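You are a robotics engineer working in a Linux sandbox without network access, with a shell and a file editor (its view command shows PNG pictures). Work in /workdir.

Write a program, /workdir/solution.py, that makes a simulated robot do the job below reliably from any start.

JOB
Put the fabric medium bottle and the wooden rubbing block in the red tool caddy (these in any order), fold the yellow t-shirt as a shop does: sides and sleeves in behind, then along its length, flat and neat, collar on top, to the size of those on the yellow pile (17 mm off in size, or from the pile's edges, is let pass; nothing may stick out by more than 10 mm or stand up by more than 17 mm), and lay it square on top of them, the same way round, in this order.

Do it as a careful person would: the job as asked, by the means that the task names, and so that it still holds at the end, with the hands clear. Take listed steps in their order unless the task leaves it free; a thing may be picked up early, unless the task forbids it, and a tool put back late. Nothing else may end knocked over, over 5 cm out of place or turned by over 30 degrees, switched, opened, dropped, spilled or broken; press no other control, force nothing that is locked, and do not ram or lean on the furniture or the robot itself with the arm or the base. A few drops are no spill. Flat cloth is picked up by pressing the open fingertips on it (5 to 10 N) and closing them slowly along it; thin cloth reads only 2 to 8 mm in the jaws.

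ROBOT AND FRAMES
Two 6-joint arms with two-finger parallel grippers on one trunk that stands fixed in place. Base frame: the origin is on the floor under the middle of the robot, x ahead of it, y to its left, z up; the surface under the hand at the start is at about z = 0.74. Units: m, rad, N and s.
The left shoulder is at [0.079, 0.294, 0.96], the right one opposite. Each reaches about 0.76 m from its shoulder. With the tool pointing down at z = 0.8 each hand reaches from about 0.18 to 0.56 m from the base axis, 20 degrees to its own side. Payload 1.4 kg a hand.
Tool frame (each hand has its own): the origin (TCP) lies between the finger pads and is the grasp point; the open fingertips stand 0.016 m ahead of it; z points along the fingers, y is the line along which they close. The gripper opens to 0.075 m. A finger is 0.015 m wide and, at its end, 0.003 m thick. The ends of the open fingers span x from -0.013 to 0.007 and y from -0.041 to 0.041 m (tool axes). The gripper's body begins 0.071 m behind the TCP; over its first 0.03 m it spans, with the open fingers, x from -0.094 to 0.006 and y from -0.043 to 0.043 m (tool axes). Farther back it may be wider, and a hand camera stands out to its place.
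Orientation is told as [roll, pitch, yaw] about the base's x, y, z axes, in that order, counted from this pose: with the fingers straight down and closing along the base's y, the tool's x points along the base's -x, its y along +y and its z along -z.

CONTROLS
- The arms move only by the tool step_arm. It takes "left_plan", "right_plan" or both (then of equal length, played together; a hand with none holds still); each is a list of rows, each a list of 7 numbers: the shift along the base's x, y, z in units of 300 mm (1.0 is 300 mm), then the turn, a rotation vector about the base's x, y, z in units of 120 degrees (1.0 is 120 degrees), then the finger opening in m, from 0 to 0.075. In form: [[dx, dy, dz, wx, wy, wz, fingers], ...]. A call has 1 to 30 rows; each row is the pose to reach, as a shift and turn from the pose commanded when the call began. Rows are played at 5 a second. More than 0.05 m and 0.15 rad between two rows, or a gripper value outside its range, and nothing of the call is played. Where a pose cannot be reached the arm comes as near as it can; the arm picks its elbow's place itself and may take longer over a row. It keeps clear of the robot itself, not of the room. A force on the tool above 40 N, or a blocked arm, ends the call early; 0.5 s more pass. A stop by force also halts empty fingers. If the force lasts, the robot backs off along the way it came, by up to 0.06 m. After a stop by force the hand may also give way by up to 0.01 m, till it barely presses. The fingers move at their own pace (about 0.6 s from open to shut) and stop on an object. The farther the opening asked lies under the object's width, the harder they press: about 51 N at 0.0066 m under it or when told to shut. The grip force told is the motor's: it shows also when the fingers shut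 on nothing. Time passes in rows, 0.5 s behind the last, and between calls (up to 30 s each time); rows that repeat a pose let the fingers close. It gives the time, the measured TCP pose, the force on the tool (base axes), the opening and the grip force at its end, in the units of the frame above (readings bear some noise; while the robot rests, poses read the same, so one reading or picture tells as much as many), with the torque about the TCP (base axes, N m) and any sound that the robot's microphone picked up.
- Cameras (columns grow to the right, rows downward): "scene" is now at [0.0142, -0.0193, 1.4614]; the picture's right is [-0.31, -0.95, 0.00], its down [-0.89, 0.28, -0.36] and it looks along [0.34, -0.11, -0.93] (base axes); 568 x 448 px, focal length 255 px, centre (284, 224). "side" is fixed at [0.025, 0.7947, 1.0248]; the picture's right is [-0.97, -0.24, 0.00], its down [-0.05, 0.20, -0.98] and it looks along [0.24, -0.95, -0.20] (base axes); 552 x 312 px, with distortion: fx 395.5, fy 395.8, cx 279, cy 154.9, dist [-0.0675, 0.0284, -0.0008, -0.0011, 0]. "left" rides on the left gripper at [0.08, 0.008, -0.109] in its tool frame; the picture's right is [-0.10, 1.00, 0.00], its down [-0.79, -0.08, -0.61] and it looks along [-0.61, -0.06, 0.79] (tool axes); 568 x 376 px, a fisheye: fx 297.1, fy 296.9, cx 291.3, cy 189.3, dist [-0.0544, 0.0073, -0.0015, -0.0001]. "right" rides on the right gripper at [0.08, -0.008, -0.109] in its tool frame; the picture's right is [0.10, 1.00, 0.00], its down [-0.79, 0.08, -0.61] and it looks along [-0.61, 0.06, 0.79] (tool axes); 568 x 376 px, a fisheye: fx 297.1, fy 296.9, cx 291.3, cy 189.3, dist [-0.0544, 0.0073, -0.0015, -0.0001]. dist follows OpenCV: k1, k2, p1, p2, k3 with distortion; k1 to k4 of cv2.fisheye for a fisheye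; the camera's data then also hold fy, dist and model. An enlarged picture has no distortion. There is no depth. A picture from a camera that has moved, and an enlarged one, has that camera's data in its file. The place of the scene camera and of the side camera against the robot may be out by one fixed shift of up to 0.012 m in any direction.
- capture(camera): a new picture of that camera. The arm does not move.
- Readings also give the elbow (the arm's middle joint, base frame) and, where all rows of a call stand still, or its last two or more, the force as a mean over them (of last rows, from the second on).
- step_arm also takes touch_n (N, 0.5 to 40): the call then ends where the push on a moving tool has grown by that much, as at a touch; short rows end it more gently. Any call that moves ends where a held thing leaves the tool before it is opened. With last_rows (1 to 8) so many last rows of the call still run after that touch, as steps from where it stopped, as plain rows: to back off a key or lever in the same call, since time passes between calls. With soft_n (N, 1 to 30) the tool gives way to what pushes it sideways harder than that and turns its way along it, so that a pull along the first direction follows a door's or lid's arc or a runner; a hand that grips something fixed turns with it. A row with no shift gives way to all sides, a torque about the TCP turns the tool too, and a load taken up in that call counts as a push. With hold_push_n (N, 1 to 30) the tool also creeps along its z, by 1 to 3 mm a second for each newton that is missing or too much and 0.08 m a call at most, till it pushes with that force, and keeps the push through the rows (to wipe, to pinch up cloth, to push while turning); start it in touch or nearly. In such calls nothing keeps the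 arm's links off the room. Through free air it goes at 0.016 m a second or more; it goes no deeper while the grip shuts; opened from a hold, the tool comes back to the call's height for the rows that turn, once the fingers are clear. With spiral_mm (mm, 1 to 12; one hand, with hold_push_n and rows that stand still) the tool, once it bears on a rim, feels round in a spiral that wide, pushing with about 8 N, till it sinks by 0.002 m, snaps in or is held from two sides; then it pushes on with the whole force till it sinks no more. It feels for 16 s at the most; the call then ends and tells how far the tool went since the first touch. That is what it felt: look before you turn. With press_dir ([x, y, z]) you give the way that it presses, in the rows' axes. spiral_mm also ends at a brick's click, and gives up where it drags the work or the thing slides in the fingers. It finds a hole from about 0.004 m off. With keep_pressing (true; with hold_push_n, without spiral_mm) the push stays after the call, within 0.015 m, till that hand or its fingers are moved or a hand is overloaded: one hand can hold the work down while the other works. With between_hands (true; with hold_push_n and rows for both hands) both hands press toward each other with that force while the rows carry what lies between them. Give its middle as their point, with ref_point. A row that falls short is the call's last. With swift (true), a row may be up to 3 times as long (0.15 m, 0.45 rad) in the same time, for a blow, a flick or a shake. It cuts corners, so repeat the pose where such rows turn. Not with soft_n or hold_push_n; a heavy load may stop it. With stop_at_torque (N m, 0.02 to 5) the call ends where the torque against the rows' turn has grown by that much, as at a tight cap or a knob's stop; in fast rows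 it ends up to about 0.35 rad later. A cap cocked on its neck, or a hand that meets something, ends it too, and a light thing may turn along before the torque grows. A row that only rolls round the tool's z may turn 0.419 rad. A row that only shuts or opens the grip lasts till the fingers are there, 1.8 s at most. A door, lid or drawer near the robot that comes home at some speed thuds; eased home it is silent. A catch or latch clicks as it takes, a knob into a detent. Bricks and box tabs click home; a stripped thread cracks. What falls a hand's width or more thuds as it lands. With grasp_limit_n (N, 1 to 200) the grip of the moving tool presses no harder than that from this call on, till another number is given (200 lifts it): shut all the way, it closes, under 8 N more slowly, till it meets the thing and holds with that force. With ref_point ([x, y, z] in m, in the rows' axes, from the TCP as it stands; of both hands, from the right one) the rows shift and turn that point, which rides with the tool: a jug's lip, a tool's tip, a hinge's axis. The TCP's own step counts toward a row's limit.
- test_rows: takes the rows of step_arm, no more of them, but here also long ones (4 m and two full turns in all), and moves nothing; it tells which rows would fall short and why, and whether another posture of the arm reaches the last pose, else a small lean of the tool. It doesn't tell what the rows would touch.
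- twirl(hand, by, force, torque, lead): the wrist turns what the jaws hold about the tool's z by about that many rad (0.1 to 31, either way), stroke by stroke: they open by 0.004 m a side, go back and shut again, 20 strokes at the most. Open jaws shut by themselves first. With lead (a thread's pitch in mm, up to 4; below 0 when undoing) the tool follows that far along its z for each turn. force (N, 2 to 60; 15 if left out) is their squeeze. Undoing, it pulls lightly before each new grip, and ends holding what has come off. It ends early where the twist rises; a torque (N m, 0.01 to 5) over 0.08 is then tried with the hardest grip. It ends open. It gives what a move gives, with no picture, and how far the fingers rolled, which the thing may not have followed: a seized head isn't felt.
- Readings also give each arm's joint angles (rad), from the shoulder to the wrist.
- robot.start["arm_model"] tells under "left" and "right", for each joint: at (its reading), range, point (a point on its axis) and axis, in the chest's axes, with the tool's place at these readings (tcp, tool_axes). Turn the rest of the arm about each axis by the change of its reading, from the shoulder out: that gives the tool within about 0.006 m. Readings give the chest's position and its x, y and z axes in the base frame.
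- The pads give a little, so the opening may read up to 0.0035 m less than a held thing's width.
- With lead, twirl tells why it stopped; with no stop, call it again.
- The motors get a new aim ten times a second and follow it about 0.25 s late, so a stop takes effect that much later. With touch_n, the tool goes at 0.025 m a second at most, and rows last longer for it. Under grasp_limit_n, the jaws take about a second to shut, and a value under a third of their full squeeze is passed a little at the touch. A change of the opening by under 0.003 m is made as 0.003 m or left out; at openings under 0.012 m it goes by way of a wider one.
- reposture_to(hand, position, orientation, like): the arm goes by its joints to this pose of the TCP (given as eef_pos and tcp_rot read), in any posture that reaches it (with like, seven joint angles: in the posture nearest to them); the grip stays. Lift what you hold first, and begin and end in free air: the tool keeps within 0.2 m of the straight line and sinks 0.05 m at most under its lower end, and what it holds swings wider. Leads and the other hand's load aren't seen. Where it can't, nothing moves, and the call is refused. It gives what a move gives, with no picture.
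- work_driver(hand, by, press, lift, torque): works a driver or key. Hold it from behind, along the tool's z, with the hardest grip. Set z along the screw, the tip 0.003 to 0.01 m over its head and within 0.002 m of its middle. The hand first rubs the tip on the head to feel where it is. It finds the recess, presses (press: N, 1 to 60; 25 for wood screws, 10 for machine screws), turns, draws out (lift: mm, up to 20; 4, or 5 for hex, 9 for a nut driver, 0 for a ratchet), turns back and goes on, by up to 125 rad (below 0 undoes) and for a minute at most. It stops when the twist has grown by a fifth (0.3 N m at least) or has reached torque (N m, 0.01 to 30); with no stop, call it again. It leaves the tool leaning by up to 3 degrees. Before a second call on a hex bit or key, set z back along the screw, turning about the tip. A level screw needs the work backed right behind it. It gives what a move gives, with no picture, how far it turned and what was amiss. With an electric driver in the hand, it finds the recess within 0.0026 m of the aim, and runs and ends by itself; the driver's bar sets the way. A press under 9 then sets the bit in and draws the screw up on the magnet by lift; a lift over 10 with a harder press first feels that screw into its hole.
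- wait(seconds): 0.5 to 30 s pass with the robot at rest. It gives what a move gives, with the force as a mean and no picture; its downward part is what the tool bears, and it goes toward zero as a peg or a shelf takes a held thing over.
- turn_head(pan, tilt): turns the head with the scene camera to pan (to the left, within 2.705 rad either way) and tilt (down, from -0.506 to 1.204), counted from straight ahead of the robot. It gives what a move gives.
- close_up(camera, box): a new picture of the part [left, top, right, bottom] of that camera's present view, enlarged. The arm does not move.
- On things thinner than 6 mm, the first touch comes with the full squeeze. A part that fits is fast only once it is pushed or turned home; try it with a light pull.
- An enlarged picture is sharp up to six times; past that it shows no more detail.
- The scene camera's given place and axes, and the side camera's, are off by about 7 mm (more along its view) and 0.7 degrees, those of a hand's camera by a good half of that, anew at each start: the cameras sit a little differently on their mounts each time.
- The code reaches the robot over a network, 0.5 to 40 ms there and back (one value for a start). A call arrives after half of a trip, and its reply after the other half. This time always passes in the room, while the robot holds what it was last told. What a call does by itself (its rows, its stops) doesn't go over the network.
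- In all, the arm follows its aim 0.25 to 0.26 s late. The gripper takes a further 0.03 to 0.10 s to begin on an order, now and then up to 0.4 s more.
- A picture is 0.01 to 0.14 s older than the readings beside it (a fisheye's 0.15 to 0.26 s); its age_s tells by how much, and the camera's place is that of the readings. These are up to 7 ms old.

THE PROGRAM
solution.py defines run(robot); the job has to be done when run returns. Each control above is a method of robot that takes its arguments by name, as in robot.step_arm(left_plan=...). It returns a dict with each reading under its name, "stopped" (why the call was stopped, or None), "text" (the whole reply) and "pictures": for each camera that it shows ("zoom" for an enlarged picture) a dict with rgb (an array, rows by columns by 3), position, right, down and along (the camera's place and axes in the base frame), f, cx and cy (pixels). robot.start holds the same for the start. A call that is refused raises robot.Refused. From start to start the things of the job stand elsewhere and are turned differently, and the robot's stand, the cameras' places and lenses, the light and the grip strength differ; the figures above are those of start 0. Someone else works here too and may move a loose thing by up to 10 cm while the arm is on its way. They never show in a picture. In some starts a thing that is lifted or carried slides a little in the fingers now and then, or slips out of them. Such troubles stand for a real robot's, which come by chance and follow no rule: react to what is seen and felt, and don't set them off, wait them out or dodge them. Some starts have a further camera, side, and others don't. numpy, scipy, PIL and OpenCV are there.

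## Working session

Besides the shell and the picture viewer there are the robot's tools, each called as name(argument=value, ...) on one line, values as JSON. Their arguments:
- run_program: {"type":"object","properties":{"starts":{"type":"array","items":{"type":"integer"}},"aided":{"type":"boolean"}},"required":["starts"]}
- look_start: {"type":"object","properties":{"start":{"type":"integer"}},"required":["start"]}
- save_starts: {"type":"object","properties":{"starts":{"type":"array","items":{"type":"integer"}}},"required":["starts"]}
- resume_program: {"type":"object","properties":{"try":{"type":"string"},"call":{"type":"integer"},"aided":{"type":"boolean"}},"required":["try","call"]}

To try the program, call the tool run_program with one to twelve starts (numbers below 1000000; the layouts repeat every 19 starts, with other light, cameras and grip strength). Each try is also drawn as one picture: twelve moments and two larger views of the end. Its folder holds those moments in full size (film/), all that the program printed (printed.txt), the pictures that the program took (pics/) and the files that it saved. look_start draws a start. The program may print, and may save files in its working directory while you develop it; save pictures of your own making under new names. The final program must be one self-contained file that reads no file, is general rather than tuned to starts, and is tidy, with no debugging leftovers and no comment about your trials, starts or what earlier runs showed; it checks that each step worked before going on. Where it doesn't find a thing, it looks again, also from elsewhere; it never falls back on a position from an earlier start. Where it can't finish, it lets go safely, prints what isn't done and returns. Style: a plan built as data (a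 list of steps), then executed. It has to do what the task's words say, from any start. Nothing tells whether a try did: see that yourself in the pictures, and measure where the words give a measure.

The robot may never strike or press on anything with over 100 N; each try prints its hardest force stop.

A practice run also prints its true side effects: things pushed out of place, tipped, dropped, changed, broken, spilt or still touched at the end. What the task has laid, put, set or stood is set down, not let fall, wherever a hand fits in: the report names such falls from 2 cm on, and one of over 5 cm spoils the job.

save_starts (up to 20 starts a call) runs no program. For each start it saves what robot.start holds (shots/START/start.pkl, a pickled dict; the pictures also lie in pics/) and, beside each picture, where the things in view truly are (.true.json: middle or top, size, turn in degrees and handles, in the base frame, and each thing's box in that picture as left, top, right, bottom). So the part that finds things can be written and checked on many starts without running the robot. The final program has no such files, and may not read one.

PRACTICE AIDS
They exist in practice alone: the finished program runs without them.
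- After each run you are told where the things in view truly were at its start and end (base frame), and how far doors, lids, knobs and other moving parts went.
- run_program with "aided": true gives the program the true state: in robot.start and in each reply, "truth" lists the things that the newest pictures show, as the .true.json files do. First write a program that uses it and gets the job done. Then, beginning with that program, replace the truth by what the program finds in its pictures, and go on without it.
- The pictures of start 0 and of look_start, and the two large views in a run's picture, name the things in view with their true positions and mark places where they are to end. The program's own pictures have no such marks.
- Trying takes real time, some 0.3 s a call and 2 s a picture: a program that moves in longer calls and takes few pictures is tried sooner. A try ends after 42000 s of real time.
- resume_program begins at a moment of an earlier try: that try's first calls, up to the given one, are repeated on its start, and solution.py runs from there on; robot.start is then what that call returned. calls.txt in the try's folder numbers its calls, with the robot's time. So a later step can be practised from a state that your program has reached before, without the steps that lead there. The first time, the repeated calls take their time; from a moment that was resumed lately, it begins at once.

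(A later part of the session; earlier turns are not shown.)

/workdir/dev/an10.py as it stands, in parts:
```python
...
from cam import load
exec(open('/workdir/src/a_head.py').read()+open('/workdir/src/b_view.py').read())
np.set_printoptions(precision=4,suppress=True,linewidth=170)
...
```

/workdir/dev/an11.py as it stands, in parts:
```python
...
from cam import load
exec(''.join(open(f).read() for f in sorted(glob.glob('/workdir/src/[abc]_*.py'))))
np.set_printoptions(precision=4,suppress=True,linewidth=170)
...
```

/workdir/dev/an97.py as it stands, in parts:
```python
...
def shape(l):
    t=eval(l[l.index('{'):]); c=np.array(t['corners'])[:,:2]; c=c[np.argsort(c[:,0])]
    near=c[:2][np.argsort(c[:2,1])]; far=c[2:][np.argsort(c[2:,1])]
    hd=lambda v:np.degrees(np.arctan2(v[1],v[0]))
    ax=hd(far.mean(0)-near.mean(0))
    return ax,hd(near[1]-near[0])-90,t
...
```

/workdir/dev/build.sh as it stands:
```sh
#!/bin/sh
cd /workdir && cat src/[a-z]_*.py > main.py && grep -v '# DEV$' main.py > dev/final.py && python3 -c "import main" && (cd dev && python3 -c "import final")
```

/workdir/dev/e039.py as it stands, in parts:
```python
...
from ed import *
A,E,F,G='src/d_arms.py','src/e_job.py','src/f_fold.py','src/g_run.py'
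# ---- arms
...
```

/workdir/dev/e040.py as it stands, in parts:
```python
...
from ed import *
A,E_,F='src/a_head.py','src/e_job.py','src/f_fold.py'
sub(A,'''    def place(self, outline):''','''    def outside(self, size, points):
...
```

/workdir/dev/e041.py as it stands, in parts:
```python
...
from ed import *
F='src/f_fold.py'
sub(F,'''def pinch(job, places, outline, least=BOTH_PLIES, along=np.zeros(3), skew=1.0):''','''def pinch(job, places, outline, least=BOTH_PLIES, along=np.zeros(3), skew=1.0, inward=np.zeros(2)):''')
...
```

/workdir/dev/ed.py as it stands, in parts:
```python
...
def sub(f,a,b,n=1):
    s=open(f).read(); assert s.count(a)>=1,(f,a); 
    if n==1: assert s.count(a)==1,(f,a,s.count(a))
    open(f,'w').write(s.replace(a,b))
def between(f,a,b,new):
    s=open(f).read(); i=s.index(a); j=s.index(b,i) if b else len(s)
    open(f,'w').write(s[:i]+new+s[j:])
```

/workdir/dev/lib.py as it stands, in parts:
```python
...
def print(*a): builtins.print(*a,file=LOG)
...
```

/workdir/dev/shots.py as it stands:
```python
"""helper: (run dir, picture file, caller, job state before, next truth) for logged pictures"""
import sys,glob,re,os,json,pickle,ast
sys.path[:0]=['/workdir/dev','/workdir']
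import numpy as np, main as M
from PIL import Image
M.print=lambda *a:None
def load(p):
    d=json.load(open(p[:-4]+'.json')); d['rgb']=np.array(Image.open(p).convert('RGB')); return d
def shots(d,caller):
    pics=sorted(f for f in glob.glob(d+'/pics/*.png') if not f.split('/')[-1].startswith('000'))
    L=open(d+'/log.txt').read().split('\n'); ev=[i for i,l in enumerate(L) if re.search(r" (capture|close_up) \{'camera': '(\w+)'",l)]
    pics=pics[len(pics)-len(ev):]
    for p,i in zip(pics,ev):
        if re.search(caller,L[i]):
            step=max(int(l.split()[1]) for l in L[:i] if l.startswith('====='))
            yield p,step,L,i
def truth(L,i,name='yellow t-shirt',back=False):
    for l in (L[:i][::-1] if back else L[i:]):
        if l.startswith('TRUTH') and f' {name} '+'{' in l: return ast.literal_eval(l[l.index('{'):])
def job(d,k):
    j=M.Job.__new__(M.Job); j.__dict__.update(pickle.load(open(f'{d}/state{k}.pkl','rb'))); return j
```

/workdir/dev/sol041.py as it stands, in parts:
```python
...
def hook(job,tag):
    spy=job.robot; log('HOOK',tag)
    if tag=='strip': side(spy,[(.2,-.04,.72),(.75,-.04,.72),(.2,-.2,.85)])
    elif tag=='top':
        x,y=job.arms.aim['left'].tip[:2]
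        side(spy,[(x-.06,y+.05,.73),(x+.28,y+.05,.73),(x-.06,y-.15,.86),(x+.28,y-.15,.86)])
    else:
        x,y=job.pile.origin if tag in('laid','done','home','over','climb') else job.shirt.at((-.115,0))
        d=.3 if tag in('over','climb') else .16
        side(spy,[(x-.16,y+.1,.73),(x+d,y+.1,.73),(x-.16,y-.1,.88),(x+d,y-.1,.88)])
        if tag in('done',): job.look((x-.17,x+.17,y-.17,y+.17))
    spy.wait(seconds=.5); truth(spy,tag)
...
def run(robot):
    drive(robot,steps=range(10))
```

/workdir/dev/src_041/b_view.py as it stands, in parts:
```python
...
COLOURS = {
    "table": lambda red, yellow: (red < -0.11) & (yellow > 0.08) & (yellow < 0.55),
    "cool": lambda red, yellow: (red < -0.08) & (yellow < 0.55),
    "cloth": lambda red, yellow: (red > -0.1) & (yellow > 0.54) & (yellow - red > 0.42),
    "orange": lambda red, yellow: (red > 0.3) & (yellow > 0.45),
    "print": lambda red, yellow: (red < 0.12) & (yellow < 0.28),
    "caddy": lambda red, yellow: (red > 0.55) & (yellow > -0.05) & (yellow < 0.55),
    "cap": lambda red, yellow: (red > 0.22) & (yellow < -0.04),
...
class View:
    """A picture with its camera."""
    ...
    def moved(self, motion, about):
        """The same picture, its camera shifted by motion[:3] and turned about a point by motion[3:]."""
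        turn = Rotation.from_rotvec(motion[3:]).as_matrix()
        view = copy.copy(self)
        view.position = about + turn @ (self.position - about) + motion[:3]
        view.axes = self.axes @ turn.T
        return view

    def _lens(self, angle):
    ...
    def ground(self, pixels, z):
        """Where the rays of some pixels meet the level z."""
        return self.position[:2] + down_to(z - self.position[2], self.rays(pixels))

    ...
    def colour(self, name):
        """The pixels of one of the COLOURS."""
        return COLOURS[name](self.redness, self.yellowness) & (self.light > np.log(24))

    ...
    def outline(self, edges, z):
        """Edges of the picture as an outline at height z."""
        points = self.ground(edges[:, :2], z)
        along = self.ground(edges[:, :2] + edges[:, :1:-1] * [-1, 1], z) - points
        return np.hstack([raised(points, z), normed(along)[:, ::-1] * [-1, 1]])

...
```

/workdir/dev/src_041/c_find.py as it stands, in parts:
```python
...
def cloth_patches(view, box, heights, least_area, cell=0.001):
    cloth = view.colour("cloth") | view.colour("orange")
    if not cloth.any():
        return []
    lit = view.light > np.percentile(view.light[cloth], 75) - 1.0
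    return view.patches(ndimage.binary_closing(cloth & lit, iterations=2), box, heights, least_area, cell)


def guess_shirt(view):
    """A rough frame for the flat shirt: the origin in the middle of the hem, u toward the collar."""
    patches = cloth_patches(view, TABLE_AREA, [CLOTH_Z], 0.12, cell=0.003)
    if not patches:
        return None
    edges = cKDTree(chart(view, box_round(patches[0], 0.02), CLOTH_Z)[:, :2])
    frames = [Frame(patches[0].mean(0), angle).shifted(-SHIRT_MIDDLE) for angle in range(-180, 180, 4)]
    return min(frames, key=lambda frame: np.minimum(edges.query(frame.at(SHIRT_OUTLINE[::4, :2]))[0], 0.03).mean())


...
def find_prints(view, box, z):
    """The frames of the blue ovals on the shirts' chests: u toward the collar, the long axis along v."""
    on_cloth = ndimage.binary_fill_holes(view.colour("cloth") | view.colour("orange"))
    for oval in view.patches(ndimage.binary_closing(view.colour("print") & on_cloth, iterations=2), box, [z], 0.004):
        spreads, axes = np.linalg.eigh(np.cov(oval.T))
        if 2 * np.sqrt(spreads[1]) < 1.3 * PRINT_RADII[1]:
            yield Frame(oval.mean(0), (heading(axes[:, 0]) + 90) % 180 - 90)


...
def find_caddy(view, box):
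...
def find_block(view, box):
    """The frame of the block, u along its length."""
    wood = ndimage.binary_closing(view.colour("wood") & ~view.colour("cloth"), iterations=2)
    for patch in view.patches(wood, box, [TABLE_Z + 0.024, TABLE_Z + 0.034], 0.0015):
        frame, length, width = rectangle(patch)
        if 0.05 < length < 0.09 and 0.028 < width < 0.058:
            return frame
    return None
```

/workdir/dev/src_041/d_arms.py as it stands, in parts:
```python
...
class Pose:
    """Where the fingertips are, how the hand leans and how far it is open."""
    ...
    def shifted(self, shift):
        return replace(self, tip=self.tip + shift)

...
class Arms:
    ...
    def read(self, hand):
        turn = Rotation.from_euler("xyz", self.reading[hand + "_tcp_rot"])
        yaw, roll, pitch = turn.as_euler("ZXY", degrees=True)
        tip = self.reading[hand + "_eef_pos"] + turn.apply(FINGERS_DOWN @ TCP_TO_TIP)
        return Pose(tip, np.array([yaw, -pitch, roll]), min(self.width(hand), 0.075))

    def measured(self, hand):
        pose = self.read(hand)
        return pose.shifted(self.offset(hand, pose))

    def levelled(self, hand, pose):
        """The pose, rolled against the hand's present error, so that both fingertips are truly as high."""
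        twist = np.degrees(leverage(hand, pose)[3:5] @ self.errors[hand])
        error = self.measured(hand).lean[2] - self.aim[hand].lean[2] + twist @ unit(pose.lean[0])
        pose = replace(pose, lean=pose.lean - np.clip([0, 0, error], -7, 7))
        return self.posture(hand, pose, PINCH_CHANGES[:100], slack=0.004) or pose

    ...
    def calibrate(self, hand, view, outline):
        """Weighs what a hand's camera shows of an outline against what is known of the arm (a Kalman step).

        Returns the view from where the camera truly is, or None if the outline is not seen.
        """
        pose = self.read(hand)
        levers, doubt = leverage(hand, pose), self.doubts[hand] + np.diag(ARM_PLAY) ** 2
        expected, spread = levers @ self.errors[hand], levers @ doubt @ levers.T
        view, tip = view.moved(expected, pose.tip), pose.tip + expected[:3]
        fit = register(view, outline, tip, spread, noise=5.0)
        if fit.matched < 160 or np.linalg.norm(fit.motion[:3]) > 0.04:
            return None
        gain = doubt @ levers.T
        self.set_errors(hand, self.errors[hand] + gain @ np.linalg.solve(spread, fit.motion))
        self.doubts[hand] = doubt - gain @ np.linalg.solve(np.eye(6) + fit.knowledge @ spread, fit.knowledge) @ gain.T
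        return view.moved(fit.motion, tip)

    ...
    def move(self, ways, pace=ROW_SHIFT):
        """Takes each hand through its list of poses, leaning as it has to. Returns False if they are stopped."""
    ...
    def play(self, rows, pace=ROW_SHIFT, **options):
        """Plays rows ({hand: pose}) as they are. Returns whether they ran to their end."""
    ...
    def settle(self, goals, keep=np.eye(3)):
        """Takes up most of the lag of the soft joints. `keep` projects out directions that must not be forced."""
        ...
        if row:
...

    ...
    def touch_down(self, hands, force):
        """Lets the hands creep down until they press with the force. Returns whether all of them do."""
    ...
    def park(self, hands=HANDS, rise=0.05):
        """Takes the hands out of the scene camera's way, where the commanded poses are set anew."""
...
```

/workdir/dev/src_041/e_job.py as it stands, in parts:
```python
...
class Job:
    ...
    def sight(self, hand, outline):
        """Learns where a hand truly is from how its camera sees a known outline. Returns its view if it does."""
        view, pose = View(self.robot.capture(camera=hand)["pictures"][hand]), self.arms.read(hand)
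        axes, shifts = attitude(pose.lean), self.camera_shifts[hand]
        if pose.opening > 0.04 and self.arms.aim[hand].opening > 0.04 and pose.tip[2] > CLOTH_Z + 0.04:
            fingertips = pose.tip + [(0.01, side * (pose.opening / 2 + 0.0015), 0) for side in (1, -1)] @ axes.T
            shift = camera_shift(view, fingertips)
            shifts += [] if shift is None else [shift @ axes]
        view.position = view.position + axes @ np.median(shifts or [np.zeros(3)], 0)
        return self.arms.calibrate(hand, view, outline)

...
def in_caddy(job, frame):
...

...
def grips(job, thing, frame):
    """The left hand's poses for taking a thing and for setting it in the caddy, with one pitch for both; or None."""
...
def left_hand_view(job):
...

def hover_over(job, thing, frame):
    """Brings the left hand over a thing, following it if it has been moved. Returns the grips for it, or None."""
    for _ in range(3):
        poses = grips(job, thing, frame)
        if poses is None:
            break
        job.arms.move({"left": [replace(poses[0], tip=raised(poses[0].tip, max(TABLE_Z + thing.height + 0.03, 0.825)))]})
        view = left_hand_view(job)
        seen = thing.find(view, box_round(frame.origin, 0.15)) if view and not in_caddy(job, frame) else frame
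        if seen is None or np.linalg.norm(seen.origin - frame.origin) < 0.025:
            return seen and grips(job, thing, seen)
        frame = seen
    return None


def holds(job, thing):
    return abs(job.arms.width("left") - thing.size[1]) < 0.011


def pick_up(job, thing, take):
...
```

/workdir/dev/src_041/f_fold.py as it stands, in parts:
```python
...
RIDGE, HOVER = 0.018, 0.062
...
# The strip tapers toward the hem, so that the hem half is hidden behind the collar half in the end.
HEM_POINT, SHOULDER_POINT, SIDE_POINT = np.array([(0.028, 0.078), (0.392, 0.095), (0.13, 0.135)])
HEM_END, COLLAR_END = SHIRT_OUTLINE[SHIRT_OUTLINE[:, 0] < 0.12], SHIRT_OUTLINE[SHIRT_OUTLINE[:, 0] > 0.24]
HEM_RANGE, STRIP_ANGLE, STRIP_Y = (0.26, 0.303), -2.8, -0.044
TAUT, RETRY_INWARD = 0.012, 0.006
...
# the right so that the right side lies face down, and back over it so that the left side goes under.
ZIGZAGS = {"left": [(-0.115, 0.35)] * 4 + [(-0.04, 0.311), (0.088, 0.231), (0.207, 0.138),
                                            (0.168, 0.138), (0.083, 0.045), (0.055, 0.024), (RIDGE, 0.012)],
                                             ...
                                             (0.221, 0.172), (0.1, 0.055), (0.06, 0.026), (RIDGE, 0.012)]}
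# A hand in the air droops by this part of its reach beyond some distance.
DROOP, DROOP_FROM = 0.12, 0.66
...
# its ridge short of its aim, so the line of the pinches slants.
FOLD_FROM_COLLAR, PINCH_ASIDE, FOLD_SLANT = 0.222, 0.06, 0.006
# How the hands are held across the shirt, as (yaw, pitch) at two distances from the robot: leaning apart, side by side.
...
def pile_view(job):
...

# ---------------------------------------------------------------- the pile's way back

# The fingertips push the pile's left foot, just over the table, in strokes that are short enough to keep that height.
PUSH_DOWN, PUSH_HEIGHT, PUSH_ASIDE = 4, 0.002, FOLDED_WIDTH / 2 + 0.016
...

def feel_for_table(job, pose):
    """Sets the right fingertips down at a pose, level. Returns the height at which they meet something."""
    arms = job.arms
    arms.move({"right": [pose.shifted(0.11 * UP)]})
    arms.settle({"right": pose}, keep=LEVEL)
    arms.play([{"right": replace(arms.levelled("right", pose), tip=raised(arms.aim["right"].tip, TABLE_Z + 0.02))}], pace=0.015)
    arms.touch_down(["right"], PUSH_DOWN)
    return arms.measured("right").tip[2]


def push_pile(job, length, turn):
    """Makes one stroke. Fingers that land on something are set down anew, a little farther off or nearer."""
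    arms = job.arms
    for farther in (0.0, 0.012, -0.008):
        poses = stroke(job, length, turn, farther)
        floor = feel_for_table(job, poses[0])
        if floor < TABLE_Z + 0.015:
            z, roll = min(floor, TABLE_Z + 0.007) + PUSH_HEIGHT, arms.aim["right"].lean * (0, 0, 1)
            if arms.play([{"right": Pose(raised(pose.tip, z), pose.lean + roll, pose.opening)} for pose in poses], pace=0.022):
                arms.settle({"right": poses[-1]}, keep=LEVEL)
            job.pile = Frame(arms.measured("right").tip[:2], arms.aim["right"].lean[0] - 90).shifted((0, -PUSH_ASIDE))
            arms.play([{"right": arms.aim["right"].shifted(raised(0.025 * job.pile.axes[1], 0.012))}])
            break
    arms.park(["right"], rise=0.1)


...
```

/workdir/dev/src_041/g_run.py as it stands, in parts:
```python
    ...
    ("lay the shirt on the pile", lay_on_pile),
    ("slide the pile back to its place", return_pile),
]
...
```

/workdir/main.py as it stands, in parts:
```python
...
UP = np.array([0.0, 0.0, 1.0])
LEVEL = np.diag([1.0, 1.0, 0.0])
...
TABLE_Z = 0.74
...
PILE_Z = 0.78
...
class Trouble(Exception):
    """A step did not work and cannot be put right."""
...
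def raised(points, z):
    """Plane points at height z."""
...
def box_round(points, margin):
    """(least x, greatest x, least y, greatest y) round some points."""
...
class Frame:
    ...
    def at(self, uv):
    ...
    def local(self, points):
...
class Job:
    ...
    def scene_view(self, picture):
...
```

View /workdir/dev/t.png

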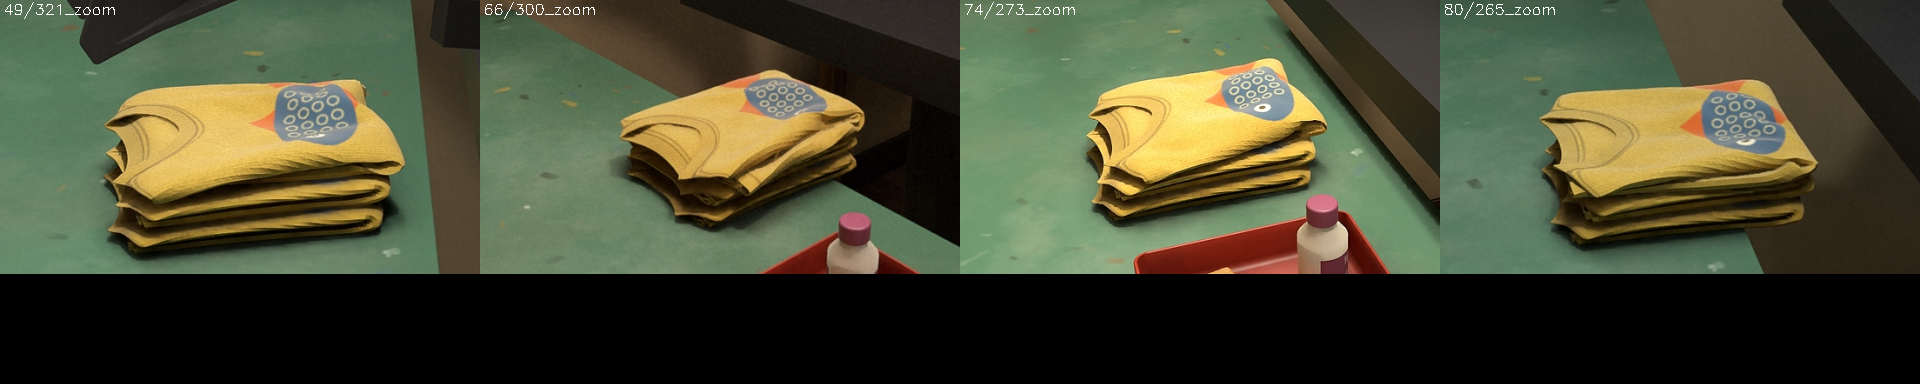

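```bash
cd /workdir; cat dev/ed.py; cat > dev/e042.py <<'EOF'
from ed import *
f='f_fold.py'
sub(f,'(0.028, 0.078)','(0.028, 0.083)')
sub(f,'(0.26, 0.303), -2.8, -0.044','(0.26, 0.303), -4.0, -0.036')
between(f,'ZIGZAGS = {','# A hand in the air','''ZIGZAGS = {"left": [(-0.088, 0.35)] * 4 + [(-0.008, 0.311), (0.122, 0.231), (0.221, 0.153),
                                            (0.182, 0.153), (0.09, 0.049), (0.058, 0.025), (RIDGE, 0.012)],
           "right": [(-0.054, 0.356)] * 4 + [(0.031, 0.317), (0.164, 0.237), (0.262, 0.173),
                                             (0.223, 0.173), (0.102, 0.056), (0.06, 0.026), (RIDGE, 0.012)]}
''')
sub(f,'0.222, 0.06, 0.006','0.222, 0.06, 0.005')
sub(f,'''# ---------------------------------------------------------------- the pile's way back
''','''# ---------------------------------------------------------------- the shirt's sides

PILE_SIDE, NEAT, LET_PASS = 0.0945, 0.004, 0.017
# Where along the pile its sides are patted, and the way of the shut fingers as (distance from its side, height over it).
PAT_PLACES = (0.075, 0.04, 0.0)
PAT = [(0.036, -0.002), (0.014, -0.001), (-0.003, 0.005)]


def feel_for_table(job, pose):
    """Sets the right fingertips down at a pose, level. Returns the height at which they meet something."""
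    arms = job.arms
    arms.move({"right": [pose.shifted(0.11 * UP)]})
    arms.settle({"right": pose}, keep=LEVEL)
    arms.play([{"right": replace(arms.levelled("right", pose), tip=raised(arms.aim["right"].tip, TABLE_Z + 0.02))}], pace=0.015)
    arms.touch_down(["right"], PUSH_DOWN)
    return arms.measured("right").tip[2]


def overhangs(job):
    """How far the shirt reaches beyond the left (1) and the right (-1) side of the pile."""
    patches = cloth_patches(pile_view(job), box_round(job.pile.origin, 0.19), [PILE_Z + 0.01], 0.02)
    if not patches:
        raise Trouble("the pile is not in view")
    u, v = job.pile.local(patches[0]).T
    return {side: np.max(side * v[u > -0.04]) - PILE_SIDE for side in (1, -1)}


def pat_side(job, side, overhang, deeper):
    """Pushes what hangs over one side of the pile back in, with the flat of the right hand's shut fingers."""
    arms = job.arms

    def pose(along, gap, z):
        return Pose(raised(job.pile.at((along, side * (PILE_SIDE + gap))), z), np.array([job.pile.angle, 4, 0]), 0.0)

    clear = max(PAT[0][0], overhang + 0.018)
    floor = feel_for_table(job, pose(PAT_PLACES[0], clear, TABLE_Z + 0.01))
    top = PILE_Z + np.clip(floor - TABLE_Z, -0.008, 0.008)
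    for along in PAT_PLACES:
        way = [pose(along, clear, top + PAT[0][1])] + [pose(along, gap - deeper, top + height) for gap, height in PAT[1:]]
        arms.play([{"right": way[0]}], pace=0.02)
        arms.settle({"right": way[0]})
        lag = (arms.measured("right").tip - arms.aim["right"].tip) * UP
        arms.play([{"right": step.shifted(-lag)} for step in way[1:]], pace=0.01)
        arms.settle({"right": way[-1]})
        arms.play([{"right": pose(along, clear, top + PAT[-1][1]).shifted(-lag)}], pace=0.02)
    arms.park(["right"], rise=0.08)


def square_sides(job):
    """Pats in the edges of the shirt that hang over the pile's sides."""
    for deeper in (0.0, 0.005):
        hanging = {side: overhang for side, overhang in overhangs(job).items() if overhang > NEAT + deeper / 2}
        print("OVERHANG", overhangs(job))  # DEV
        if not hanging:
            return
        for side, overhang in hanging.items():
            pat_side(job, side, overhang, deeper)
        job.hook("patted")  # DEV
    print("OVERHANG", overhangs(job))  # DEV
    if max(overhangs(job).values()) > LET_PASS:
        raise Trouble("the shirt hangs over the pile's side")


# ---------------------------------------------------------------- the pile's way back
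''')
s=open('/workdir/src/'+f).read()
i=s.rindex('def feel_for_table'); j=s.index('def push_pile')
open('/workdir/src/'+f,'w').write(s[:i]+s[j:])
sub('g_run.py','''    ("slide the pile back''','''    ("square the shirt with the pile", square_sides),
    ("slide the pile back''')
f='c_find.py'
sub(f,'0.028 < width < 0.058','0.02 < width < 0.058')
sub(f,'view.colour("cloth") | view.colour("orange"))\n    for oval','view.colour("cloth") | view.colour("orange") | view.colour("blue"))\n    for oval')
sub('b_view.py','''    "caddy": lambda''','''    "blue": lambda red, yellow: (red < 0) & (yellow < -0.05),
    "caddy": lambda''')
f='d_arms.py'
sub(f,'Returns the view from where the camera truly is, or None if the outline is not seen.','Returns the view from where the camera truly is, as far as that is known.')
sub(f,'''> 0.04:
            return None''','''> 0.04:
            return view''')
f='e_job.py'
sub(f,'sees a known outline. Returns its view if it does.','sees a known outline. Returns its view.')
between(f,'def hover_over','def holds','''def hover_over(job, thing, frame):
    """Brings the left hand close over a thing, following it with its camera. Returns the grips for it, or None."""
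    arms, top = job.arms, TABLE_Z + thing.height
    poses, near = grips(job, thing, frame), False
    for _ in range(4):
        if poses is None:
            break
        arms.move({"left": [replace(poses[0], tip=raised(poses[0].tip, top + 0.022 if near else max(top + 0.03, 0.825)))]})
        view = left_hand_view(job)
        if not in_caddy(job, frame):
            frame = thing.find(view, box_round(frame.origin, 0.15)) or near and frame
        poses = grips(job, thing, frame) if frame else None
        was_near, near = near, poses and np.linalg.norm(LEVEL @ (poses[0].tip - arms.measured("left").tip)) < 0.03
        if was_near and near:
            return poses
    return None


''')
sub(f,'''    view = left_hand_view(job)
    seen = view and find_caddy(view, box_round(job.caddy.origin, 0.25))''','''    seen = find_caddy(left_hand_view(job), box_round(job.caddy.origin, 0.25))''')
EOF
cd dev && python3 e042.py && cd .. && sh dev/build.sh && python3 -c "import main" && cd dev && cat > an105.py <<'EOF'
from shots import *
from main import *
from builtins import print
import importlib
for d in sorted(glob.glob('/workdir/runs/04[01]_*')):
    for p,step,L,i in shots(d,"see_folded|see_print"):
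        pic=load(p); v=View(pic)
        c=v.ground(np.array(v.light.shape[::-1])/2.,.77); box=box_round(c,.3)
        new=[o.origin.round(3) for o in find_prints(v,box,.77)]
        keep=COLOURS['blue']; COLOURS['blue']=lambda r,y:r>99
        old=[o.origin.round(3) for o in find_prints(v,box,.77)]; COLOURS['blue']=keep
        if len(new)!=len(old) or any(np.abs(a-b).max()>.0015 for a,b in zip(new,old)): print(d[-11:],p[-12:],step,old,new)
print('ok')
EOF
timeout 550 python3 an105.py
```

```text
import re
def sub(f,a,b,n=1):
    s=open(f).read(); assert s.count(a)>=1,(f,a); 
    if n==1: assert s.count(a)==1,(f,a,s.count(a))
    open(f,'w').write(s.replace(a,b))
def between(f,a,b,new):
    s=open(f).read(); i=s.index(a); j=s.index(b,i) if b else len(s)
    open(f,'w').write(s[:i]+new+s[j:])Traceback (most recent call last):
  File "/workdir/dev/e042.py", line 3, in <module>
    sub(f,'(0.028, 0.078)','(0.028, 0.083)')
    ~~~^^^^^^^^^^^^^^^^^^^^^^^^^^^^^^^^^^^^^
  File "/workdir/dev/ed.py", line 3, in sub
    s=open(f).read(); assert s.count(a)>=1,(f,a);
      ~~~~^^^
FileNotFoundError: [Errno 2] No such file or directory: 'f_fold.py'
python3.13: can't open file '/workdir/dev/an105.py': [Errno 2] No such file or directory
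```

```bash
cd /workdir/src && PYTHONPATH=/workdir/dev python3 ../dev/e042.py && cd .. && sh dev/build.sh && python3 -c "import main" && cd dev && cat > an105.py <<'EOF'
from shots import *
from main import *
from builtins import print
for d in sorted(glob.glob('/workdir/runs/04[01]_*')):
    for p,step,L,i in shots(d,"see_folded|see_print"):
        pic=load(p); v=View(pic)
        c=v.ground(np.array(v.light.shape[::-1])/2.,.77); box=box_round(c,.3)
        new=[o.origin.round(3) for o in find_prints(v,box,.77)]
        keep=COLOURS['blue']; COLOURS['blue']=lambda r,y:r>99
        old=[o.origin.round(3) for o in find_prints(v,box,.77)]; COLOURS['blue']=keep
        if len(new)!=len(old) or any(np.abs(a-b).max()>.0015 for a,b in zip(new,old)): print(d[-11:],p[-12:],step,old,new)
print('ok')
EOF
timeout 550 python3 an105.py; cat dry.py | head -80
```

```text
041_start60 182_zoom.png 7 [] [array([ 0.568, -0.097])]
ok
"""kinematic dry run of the cloth steps with vision stubbed"""
import sys,pickle,time; sys.path[:0]=['/workdir/dev','/workdir']
import numpy as np, main as M
from main import *
np.set_printoptions(precision=3,suppress=True,linewidth=190)
XY=[(.193,-.14),(.243,-.19),(.293,-.29),(.193,-.19),(.343,-.14),(.193,-.19),(.243,-.14),(.293,-.19),(.293,-.24),(.343,-.19),(.243,-.19),(.243,-.24),(.193,-.24),(.343,-.14),(.293,-.29),(.243,-.24),(.293,-.14),(.193,-.24),(.193,-.09)]
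P=[(.338,-.506,10),(.424,-.567,-5),(.425,-.682,3),(.321,-.572,14),(.444,-.469,-2),(.379,-.571,-4),(.395,-.537,-5),(.44,-.583,-4),(.416,-.618,8),(.498,-.587,1),(.368,-.542,-5),(.406,-.611,10),(.345,-.611,5),(.501,-.533,5),(.483,-.669,-10),(.394,-.614,-16),(.391,-.537,-1),(.324,-.644,5),(.404,-.485,-1)]
LAY={k:XY[k]+P[k] for k in range(19)}; LAY[98]=(.343,-.24,.51,-.64,8); LAY[99]=(.293,-.29,.49,-.69,-12)
V='-v' in sys.argv; Q='-q' in sys.argv
class Mock:
    class Refused(Exception): pass
    def __init__(s):
        s.start=pickle.load(open('/workdir/shots/0/start.pkl','rb')); s.st=dict(s.start,stopped=None,text=''); s.t=0; s.reset()
    def reset(s): s.stat=dict(slackL=9,slackR=9,gap=9,room=9,turn=0)
    def pose(s,h):
        turn=Rotation.from_euler('xyz',s.st[h+'_tcp_rot']).as_matrix()@FINGERS_DOWN
        return np.array(s.st[h+'_eef_pos'])+turn@TCP_TO_TIP,turn
    def test_rows(s,**k): return {'text':'every row is in reach'}
    def reposture_to(s,hand,position,orientation,like):
        s.st[hand+'_eef_pos']=np.array(position); s.st[hand+'_tcp_rot']=np.array(orientation); s.cmd.pop(hand,None); return dict(s.st)
    cmd={}
    def step_arm(s,**kw):
        hs=[h for h in HANDS if h+'_plan' in kw]; base={h:(np.array(s.st[h+'_eef_pos'])-s.cmd.pop(h,0)*UP,Rotation.from_euler('xyz',s.st[h+'_tcp_rot'])) for h in hs}
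        n=len(kw[hs[0]+'_plan'])
        for i in range(n):
            for h in hs:
                r=kw[h+'_plan'][i]; p=base[h][0]+np.array(r[:3])*.3; R=Rotation.from_rotvec(np.array(r[3:6])*np.radians(120))*base[h][1]
                prev=np.array(kw[h+'_plan'][i-1]) if i else np.zeros(7)
                assert np.linalg.norm(np.array(r[:3])-prev[:3])*.3<.05,(h,i)
                turn=(R*Rotation.from_euler('xyz',s.st[h+'_tcp_rot']).inv()).magnitude(); assert turn<.15,turn
                s.st[h+'_eef_pos']=p; s.st[h+'_tcp_rot']=R.as_euler('xyz'); s.st[h+'_width']=max(r[6],.003); s.st[h+'_wrist_force']=[0,0,12]
                if 'hold_push_n' in kw: s.st[h+'_eef_pos']=p+((job.pile_top+.003 if action.__name__ in('fetch_pile',) else .7475)-s.pose(h)[0][2])*UP; s.cmd[h]=.006
            sh={h:arm_shape(h,s.pose(h)[0],s.pose(h)[1][None]) for h in HANDS}
            gap=(np.linalg.norm(sh['left'][0][0][:,None]-sh['right'][0][0],axis=2)-ARM_ROOM-ARM_ROOM[:,None]).min()
            room=min((np.linalg.norm((q:=sh[h][0][0][-len(PART_ROOM):])-np.clip(q,lo,hi),axis=1)-PART_ROOM).min() for h in HANDS for nm,(lo,hi) in [*job.arms.obstacles.items(),('p',PLATFORM)] if nm!='pile')
            if '-w' in sys.argv and room<-.004: print('      worst',action.__name__,min((round(float((r:=np.linalg.norm((q:=sh[h][0][0][-len(PART_ROOM):])-np.clip(q,lo,hi),axis=1)-PART_ROOM).min()),3),h,nm,int(r.argmin())) for h in HANDS for nm,(lo,hi) in [*job.arms.obstacles.items(),('p',PLATFORM)] if nm!='pile'),s.pose('left')[0])
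            for k,v in dict(slackL=sh['left'][1][0],slackR=sh['right'][1][0],gap=gap,room=room).items(): s.stat[k]=min(s.stat[k],round(float(v),3))
            if V and (i%3==2 or i==n-1 or min(sh[h][1][0] for h in hs)<.005):
                job.arms.reading=s.st; print('   ',*[f"{h[0]} {job.arms.measured(h).tip} {job.arms.measured(h).lean.round()} {s.st[h+'_width']:.3f}" for h in hs],round(gap,3),round(room,3),[round(float(sh[h][1][0]),3) for h in hs])
        s.t+=n*.2+.5; return dict(s.st)
M.print=lambda *a:None
exec(open('/workdir/dev/dry_stubs.py').read())
for k in [int(a) for a in sys.argv[1:] if a[0]!='-'] or LAY:
    x0,yc,px,py,pa=LAY[k]; m=Mock(); job=Job(m); job.arms.park(rise=0)
    job.shirt=Frame(np.array([x0,yc]),0.); job.table_edge=x0-.045; job.pile_home=Frame(np.array([px,py]),pa); job.set_pile(job.pile_home,PILE_Z)
    job.arms.obstacles['wall']=((-1,-2,0),(2,yc-.542,2)); job.avoid('caddy',np.array([x0+.155,yc+.385])+CORNERS*CADDY_SIZE,.78)
    job.avoid('bottle',np.array([x0+.105,yc+.393])+CORNERS*.024,.844)
    job.caddy=Frame(np.array([x0+.155,yc+.385]),0.)
    job.sight=lambda *a:None; job.hook=lambda *a:None
    print('==',k,LAY[k])
    for name,action,*a in PLAN[3:]:
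        m.reset(); t0=m.t; c0=time.process_time()
        if V: print(name)
        try: action(job,*a)
        except Trouble as e: print('  TROUBLE',name,e); break
        st=m.stat
        if not Q or min(st['slackL'],st['slackR'])<.012 or st['gap']<-.005 or st['room']<-.003:
            print(f'  {action.__name__:15s} t={m.t-t0:.0f} cpu={time.process_time()-c0:.1f}',m.stat,*([job.pile.origin,round(job.pile.angle)] if 'pile' in action.__name__ else [job.arms.aim[h].tip for h in HANDS]+[job.arms.aim[h].lean.round() for h in HANDS] if 'take' in action.__name__ else []))
```

```bash
cd /workdir/dev; cat dry_stubs.py; cat >> dry_stubs.py <<'EOF'
_n=[0]
def _over(job):
    _n[0]+=1; return {1:.015,-1:.015} if _n[0]%4 in(1,2) else {1:0,-1:0}
M.overhangs=_over
EOF
timeout 500 python3 dry.py -q 0 2 4 9 12 14 18; cat > an106.py <<'EOF'
from shots import *
from main import *
from builtins import print
for d in sorted(sum([glob.glob('/workdir/runs/%s_*'%r) for r in sys.argv[1:]],[])):
    if not os.path.exists(d+'/state9.pkl'): continue
    j=job(d,9)
    for p,step,L,i in shots(d,"'scene'"):
        if step==10 and 'see_print' in L[i] or step==9 and any('HOOK done' in l for l in L[i-4:i]):
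            view=j.scene_view(load(p)); M.pile_view=lambda job:view
            print(d[-11:],{k:round(v*1000) for k,v in M.overhangs(j).items()}); break
EOF
python3 an106.py 039 040 041
```

```text
E0=np.zeros((0,5))
M.locate_shirt=lambda job,g,o:(g,None); M.see_pile=lambda job,near:Frame(near,job.pile.angle if np.allclose(near,job.pile.origin) else job.shirt.angle)
def ms(job): job.marks=np.array([(0,0),(-.174,.017)]); return .184,E0
def mp(job): job.packet_length=.23; job.packet_edges=E0
M.measure_strip=ms; M.measure_packet=mp; M.near_end=lambda job,v:E0; M.pile_view=lambda job:None; M.fit_outline=lambda *a,**k:None
M.find_neck=lambda view,g,z:g.origin
def fp(job,e):
    job.__dict__['fp']=job.__dict__.get('fp',0)+1
    if '-m' in sys.argv and job.fp in (2,5):
        job.set_pile(Frame(job.pile.at((-.03,0)),job.pile.angle+8),PILE_Z); return True
    return False
M.follow_pile=fp
def sp(job,near,z):
    if '-p' in sys.argv: print('      pile',job.pile.origin,round(job.pile.angle),job.arms.aim['right'].lean)
    return job.pile,None
M.see_print=sp
Job.look=lambda job,box:None
if '-l' in sys.argv:
    _pl=M.pressing_lean
    def pl(job,hand,point):
        r=_pl(job,hand,point)
        if hand=='left': print('   ',action.__name__,hand,point,r)
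        return r
    M.pressing_lean=pl
# ---- frictionless pushing of the pile
import os
PH=dict(c=float(os.environ.get('C',.12)),off=float(os.environ.get('OFF',.007)),side=float(os.environ.get('SIDE',.1105)))
_sa=Mock.step_arm
def sa(s,**kw):
    if action.__name__!='return_pile' or 'right_plan' not in kw: return _sa(s,**kw)
    p0,R0=s.pose('right'); base=(np.array(s.st['right_eef_pos']),Rotation.from_euler('xyz',s.st['right_tcp_rot'])); r=_sa(s,**kw)
    if 'hold_push_n' in kw: return r
    F=[np.array([p0+k*.0375*R0[:,1] for k in(1,-1)])]
    for row in kw['right_plan']:
        R=(Rotation.from_rotvec(np.array(row[3:6])*np.radians(120))*base[1]).as_matrix()@FINGERS_DOWN
        p=base[0]+np.array(row[:3])*.3+R@TCP_TO_TIP; F.append(np.array([p+k*.0375*R[:,1] for k in(1,-1)]))
    for a,b in zip(F,F[1:]):
        for t in np.linspace(0,1,40):
            f=a+t*(b-a)
            if f[:,2].mean()>.765: continue
            for _ in range(6):
                uv=s.true.local(f); pen=np.maximum(PH['side']-uv[:,1],0)*(abs(uv[:,0])<.115)*(uv[:,1]>.05)
                if pen.max()<1e-5: break
                d=pen.sum()*.4; m=-((uv[:,0]-PH['off'])*pen).sum()*.4/PH['c']**2
                c=s.true.at((PH['off'],-d)); s.true=Frame(c,s.true.angle+np.degrees(m)).shifted((-PH['off'],0))
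    return r
Mock.step_arm=sa
def sp(job,near,z):
    m=job.robot
    if not hasattr(m,'true'): m.true=job.pile
    if '-p' in sys.argv: print('      pile',m.true.origin,round(m.true.angle),'thought',job.pile.origin,round(job.pile.angle))
    return m.true,None
M.see_print=sp
_ft=M.feel_for_table
def ft(job,pose):
    if '-p' in sys.argv: print('      start',job.pile.local(pose.tip),pose.lean.round(),'rim %.3f'%rim_room(job,pose))
    return _ft(job,pose)-.006
M.feel_for_table=ft
action=survey
== 0 (0.193, -0.14, 0.338, -0.506, 10)
== 2 (0.293, -0.29, 0.425, -0.682, 3)
  push_shirt_out  t=20 cpu=0.6 {'slackL': 0.022, 'slackR': 0.044, 'gap': 0.025, 'room': -0.011, 'turn': 0}
== 4 (0.343, -0.14, 0.444, -0.469, -2)
== 9 (0.343, -0.19, 0.498, -0.587, 1)
  return_pile     t=58 cpu=2.6 {'slackL': 0.171, 'slackR': 0.0, 'gap': 0.169, 'room': 0.032, 'turn': 0} [ 0.496 -0.585] 4
== 12 (0.193, -0.24, 0.345, -0.611, 5)
  push_shirt_out  t=20 cpu=0.5 {'slackL': 0.023, 'slackR': 0.045, 'gap': 0.024, 'room': -0.007, 'turn': 0}
== 14 (0.293, -0.29, 0.483, -0.669, -10)
  push_shirt_out  t=20 cpu=0.6 {'slackL': 0.022, 'slackR': 0.044, 'gap': 0.025, 'room': -0.011, 'turn': 0}
== 18 (0.193, -0.09, 0.404, -0.485, -1)
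039_start47 {1: 14, -1: -2}
039_start52 {1: 6, -1: 9}
039_start55 {1: 17, -1: 18}
039_start57 {1: 22, -1: 6}
039_start59 {1: 21, -1: 2}
039_start61 {1: 14, -1: -3}
040_start49 {1: 9, -1: 5}
040_start60 {1: 15, -1: 2}
040_start66 {1: 17, -1: 17}
040_start74 {1: 2, -1: 14}
040_start80 {1: 15, -1: 5}
041_start49 {1: 4, -1: 11}
041_start66 {1: 14, -1: -9}
041_start74 {1: -3, -1: 3}
041_start80 {1: -2, -1: 3}
```

```bash
cd /workdir/dev; timeout 200 python3 dry.py -v 9 | sed -n '/square the/,$p' | awk '/square the|slide the pile/ || /\[0.0[01]*\]$/ || /\[0.00[0-9]\]/' | head; timeout 200 python3 dry.py -v 9 | sed -n '/square the/,/slide the pile/p' | head -42 | cut -c1-90
```

```text
square the shirt with the pile
slide the pile back to its place
    r [ 0.467 -0.434  1.068] [40. 37. -1.] 0.045 0.443 0.18 [0.0]
square the shirt with the pile
    r [ 0.422 -0.329  1.196] [-12.  65.   0.] 0.003 0.401 0.245 [0.113]
    r [ 0.423 -0.238  1.112] [-8. 50.  0.] 0.003 0.406 0.245 [0.117]
    r [ 0.425 -0.147  1.028] [-5. 34.  0.] 0.003 0.364 0.236 [0.103]
    r [ 0.427 -0.056  0.944] [-1. 19.  0.] 0.003 0.299 0.203 [0.064]
    r [0.428 0.035 0.86 ] [ 2. 10.  3.] 0.003 0.257 0.128 [0.024]
    r [0.428 0.035 0.817] [2. 7. 2.] 0.003 0.262 0.091 [0.024]
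    r [0.428 0.035 0.774] [2. 5. 0.] 0.003 0.272 0.062 [0.02]
    r [0.428 0.035 0.76 ] [2. 4. 0.] 0.003 0.277 0.057 [0.017]
    r [0.428 0.035 0.749] [2. 4. 0.] 0.003 0.281 0.051 [0.018]
    r [0.428 0.035 0.781] [2. 4. 0.] 0.003 0.269 0.064 [0.014]
    r [0.429 0.013 0.782] [2. 4. 0.] 0.003 0.285 0.084 [0.028]
    r [ 0.43  -0.004  0.788] [2. 4. 0.] 0.003 0.297 0.101 [0.036]
    r [0.428 0.035 0.788] [2. 4. 0.] 0.003 0.267 0.067 [0.013]
    r [0.393 0.034 0.781] [2. 4. 0.] 0.003 0.261 0.066 [0.041]
    r [0.394 0.012 0.782] [2. 4. 0.] 0.003 0.278 0.086 [0.055]
    r [ 0.395 -0.005  0.788] [2. 4. 0.] 0.003 0.29 0.102 [0.064]
    r [0.393 0.034 0.788] [2. 4. 0.] 0.003 0.259 0.069 [0.04]
    r [0.353 0.032 0.781] [2. 4. 0.] 0.003 0.245 0.073 [0.07]
    r [0.354 0.01  0.782] [2. 4. 0.] 0.003 0.262 0.074 [0.085]
    r [ 0.355 -0.007  0.788] [2. 4. 0.] 0.003 0.274 0.078 [0.094]
    r [0.353 0.032 0.788] [2. 4. 0.] 0.003 0.243 0.077 [0.069]
    r [0.358 0.002 0.895] [ 1.  9. -0.] 0.045 0.248 0.152 [0.068]
    r [ 0.371 -0.088  0.978] [-3. 24.  0.] 0.045 0.316 0.196 [0.111]
    r [ 0.385 -0.179  1.06 ] [-6. 39.  0.] 0.045 0.38 0.24 [0.127]
    r [ 0.398 -0.269  1.143] [-9. 55.  0.] 0.045 0.41 0.245 [0.124]
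    r [ 0.411 -0.36   1.225] [-13.  70.   0.] 0.045 0.393 0.245 [0.111]
    r [ 0.42 -0.42  1.28] [-15.  80.   0.] 0.045 0.376 0.238 [0.097]
    r [ 0.424 -0.371  1.175] [-11.  61.   0.] 0.003 0.393 0.245 [0.115]
    r [ 0.429 -0.323  1.07 ] [-6. 42.  0.] 0.003 0.403 0.245 [0.129]
    r [ 0.433 -0.274  0.965] [-2. 23.  0.] 0.003 0.408 0.214 [0.128]
    r [ 0.438 -0.226  0.86 ] [2. 4. 0.] 0.003 0.409 0.188 [0.098]
    r [ 0.438 -0.226  0.817] [2. 4. 0.] 0.003 0.411 0.15 [0.112]
    r [ 0.438 -0.226  0.774] [2. 4. 0.] 0.003 0.412 0.107 [0.122]
    r [ 0.438 -0.226  0.76 ] [2. 4. 0.] 0.003 0.412 0.093 [0.125]
    r [ 0.438 -0.226  0.749] [2. 4. 0.] 0.003 0.413 0.082 [0.126]
    r [ 0.438 -0.226  0.781] [2. 4. 0.] 0.003 0.412 0.114 [0.121]
    r [ 0.437 -0.204  0.782] [2. 4. 0.] 0.003 0.405 0.115 [0.117]
    r [ 0.436 -0.187  0.788] [2. 4. 0.] 0.003 0.401 0.121 [0.112]
    r [ 0.438 -0.226  0.788] [2. 4. 0.] 0.003 0.411 0.121 [0.12]
    r [ 0.403 -0.227  0.781] [2. 4. 0.] 0.003 0.408 0.114 [0.155]
    r [ 0.402 -0.205  0.782] [2. 4. 0.] 0.003 0.402 0.115 [0.15]
```

```bash
cd /workdir; sed -i 's/np.array(\[job.pile.angle, 4, 0\])/np.array([job.pile.angle, 13, 0])/' src/f_fold.py && sh dev/build.sh && sed -e "s/('laid','done','home','over','climb')/('laid','done','home','over','climb','patted')/" -e "s/steps=range(10)/steps=None/" -e "s/if tag in('done',): job.look/if tag in('done','patted'): job.look/" -e "s/    spy=job.robot; log('HOOK',tag)/    if tag in('climb','over','top'): return\n    spy=job.robot; log('HOOK',tag)/" dev/sol041.py > dev/sol042.py && cp dev/sol042.py solution.py && cp -r src dev/src_042 && cd dev && timeout 300 python3 dry.py -q 9 18 && cat ../solution.py | tail -16
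```

```text
== 9 (0.343, -0.19, 0.498, -0.587, 1)
  return_pile     t=58 cpu=1.8 {'slackL': 0.171, 'slackR': 0.0, 'gap': 0.169, 'room': 0.032, 'turn': 0} [ 0.496 -0.585] 4
== 18 (0.193, -0.09, 0.404, -0.485, -1)
def hook(job,tag):
    if tag in('climb','over','top'): return
    spy=job.robot; log('HOOK',tag)
    if tag=='strip': side(spy,[(.2,-.04,.72),(.75,-.04,.72),(.2,-.2,.85)])
    elif tag=='top':
        x,y=job.arms.aim['left'].tip[:2]
        side(spy,[(x-.06,y+.05,.73),(x+.28,y+.05,.73),(x-.06,y-.15,.86),(x+.28,y-.15,.86)])
    else:
        x,y=job.pile.origin if tag in('laid','done','home','over','climb','patted') else job.shirt.at((-.115,0))
        d=.3 if tag in('over','climb') else .16
        side(spy,[(x-.16,y+.1,.73),(x+d,y+.1,.73),(x-.16,y-.1,.88),(x+d,y-.1,.88)])
        if tag in('done','patted'): job.look((x-.17,x+.17,y-.17,y+.17))
    spy.wait(seconds=.5); truth(spy,tag)
M.Job.hook=hook
def run(robot):
    drive(robot,steps=None)
```

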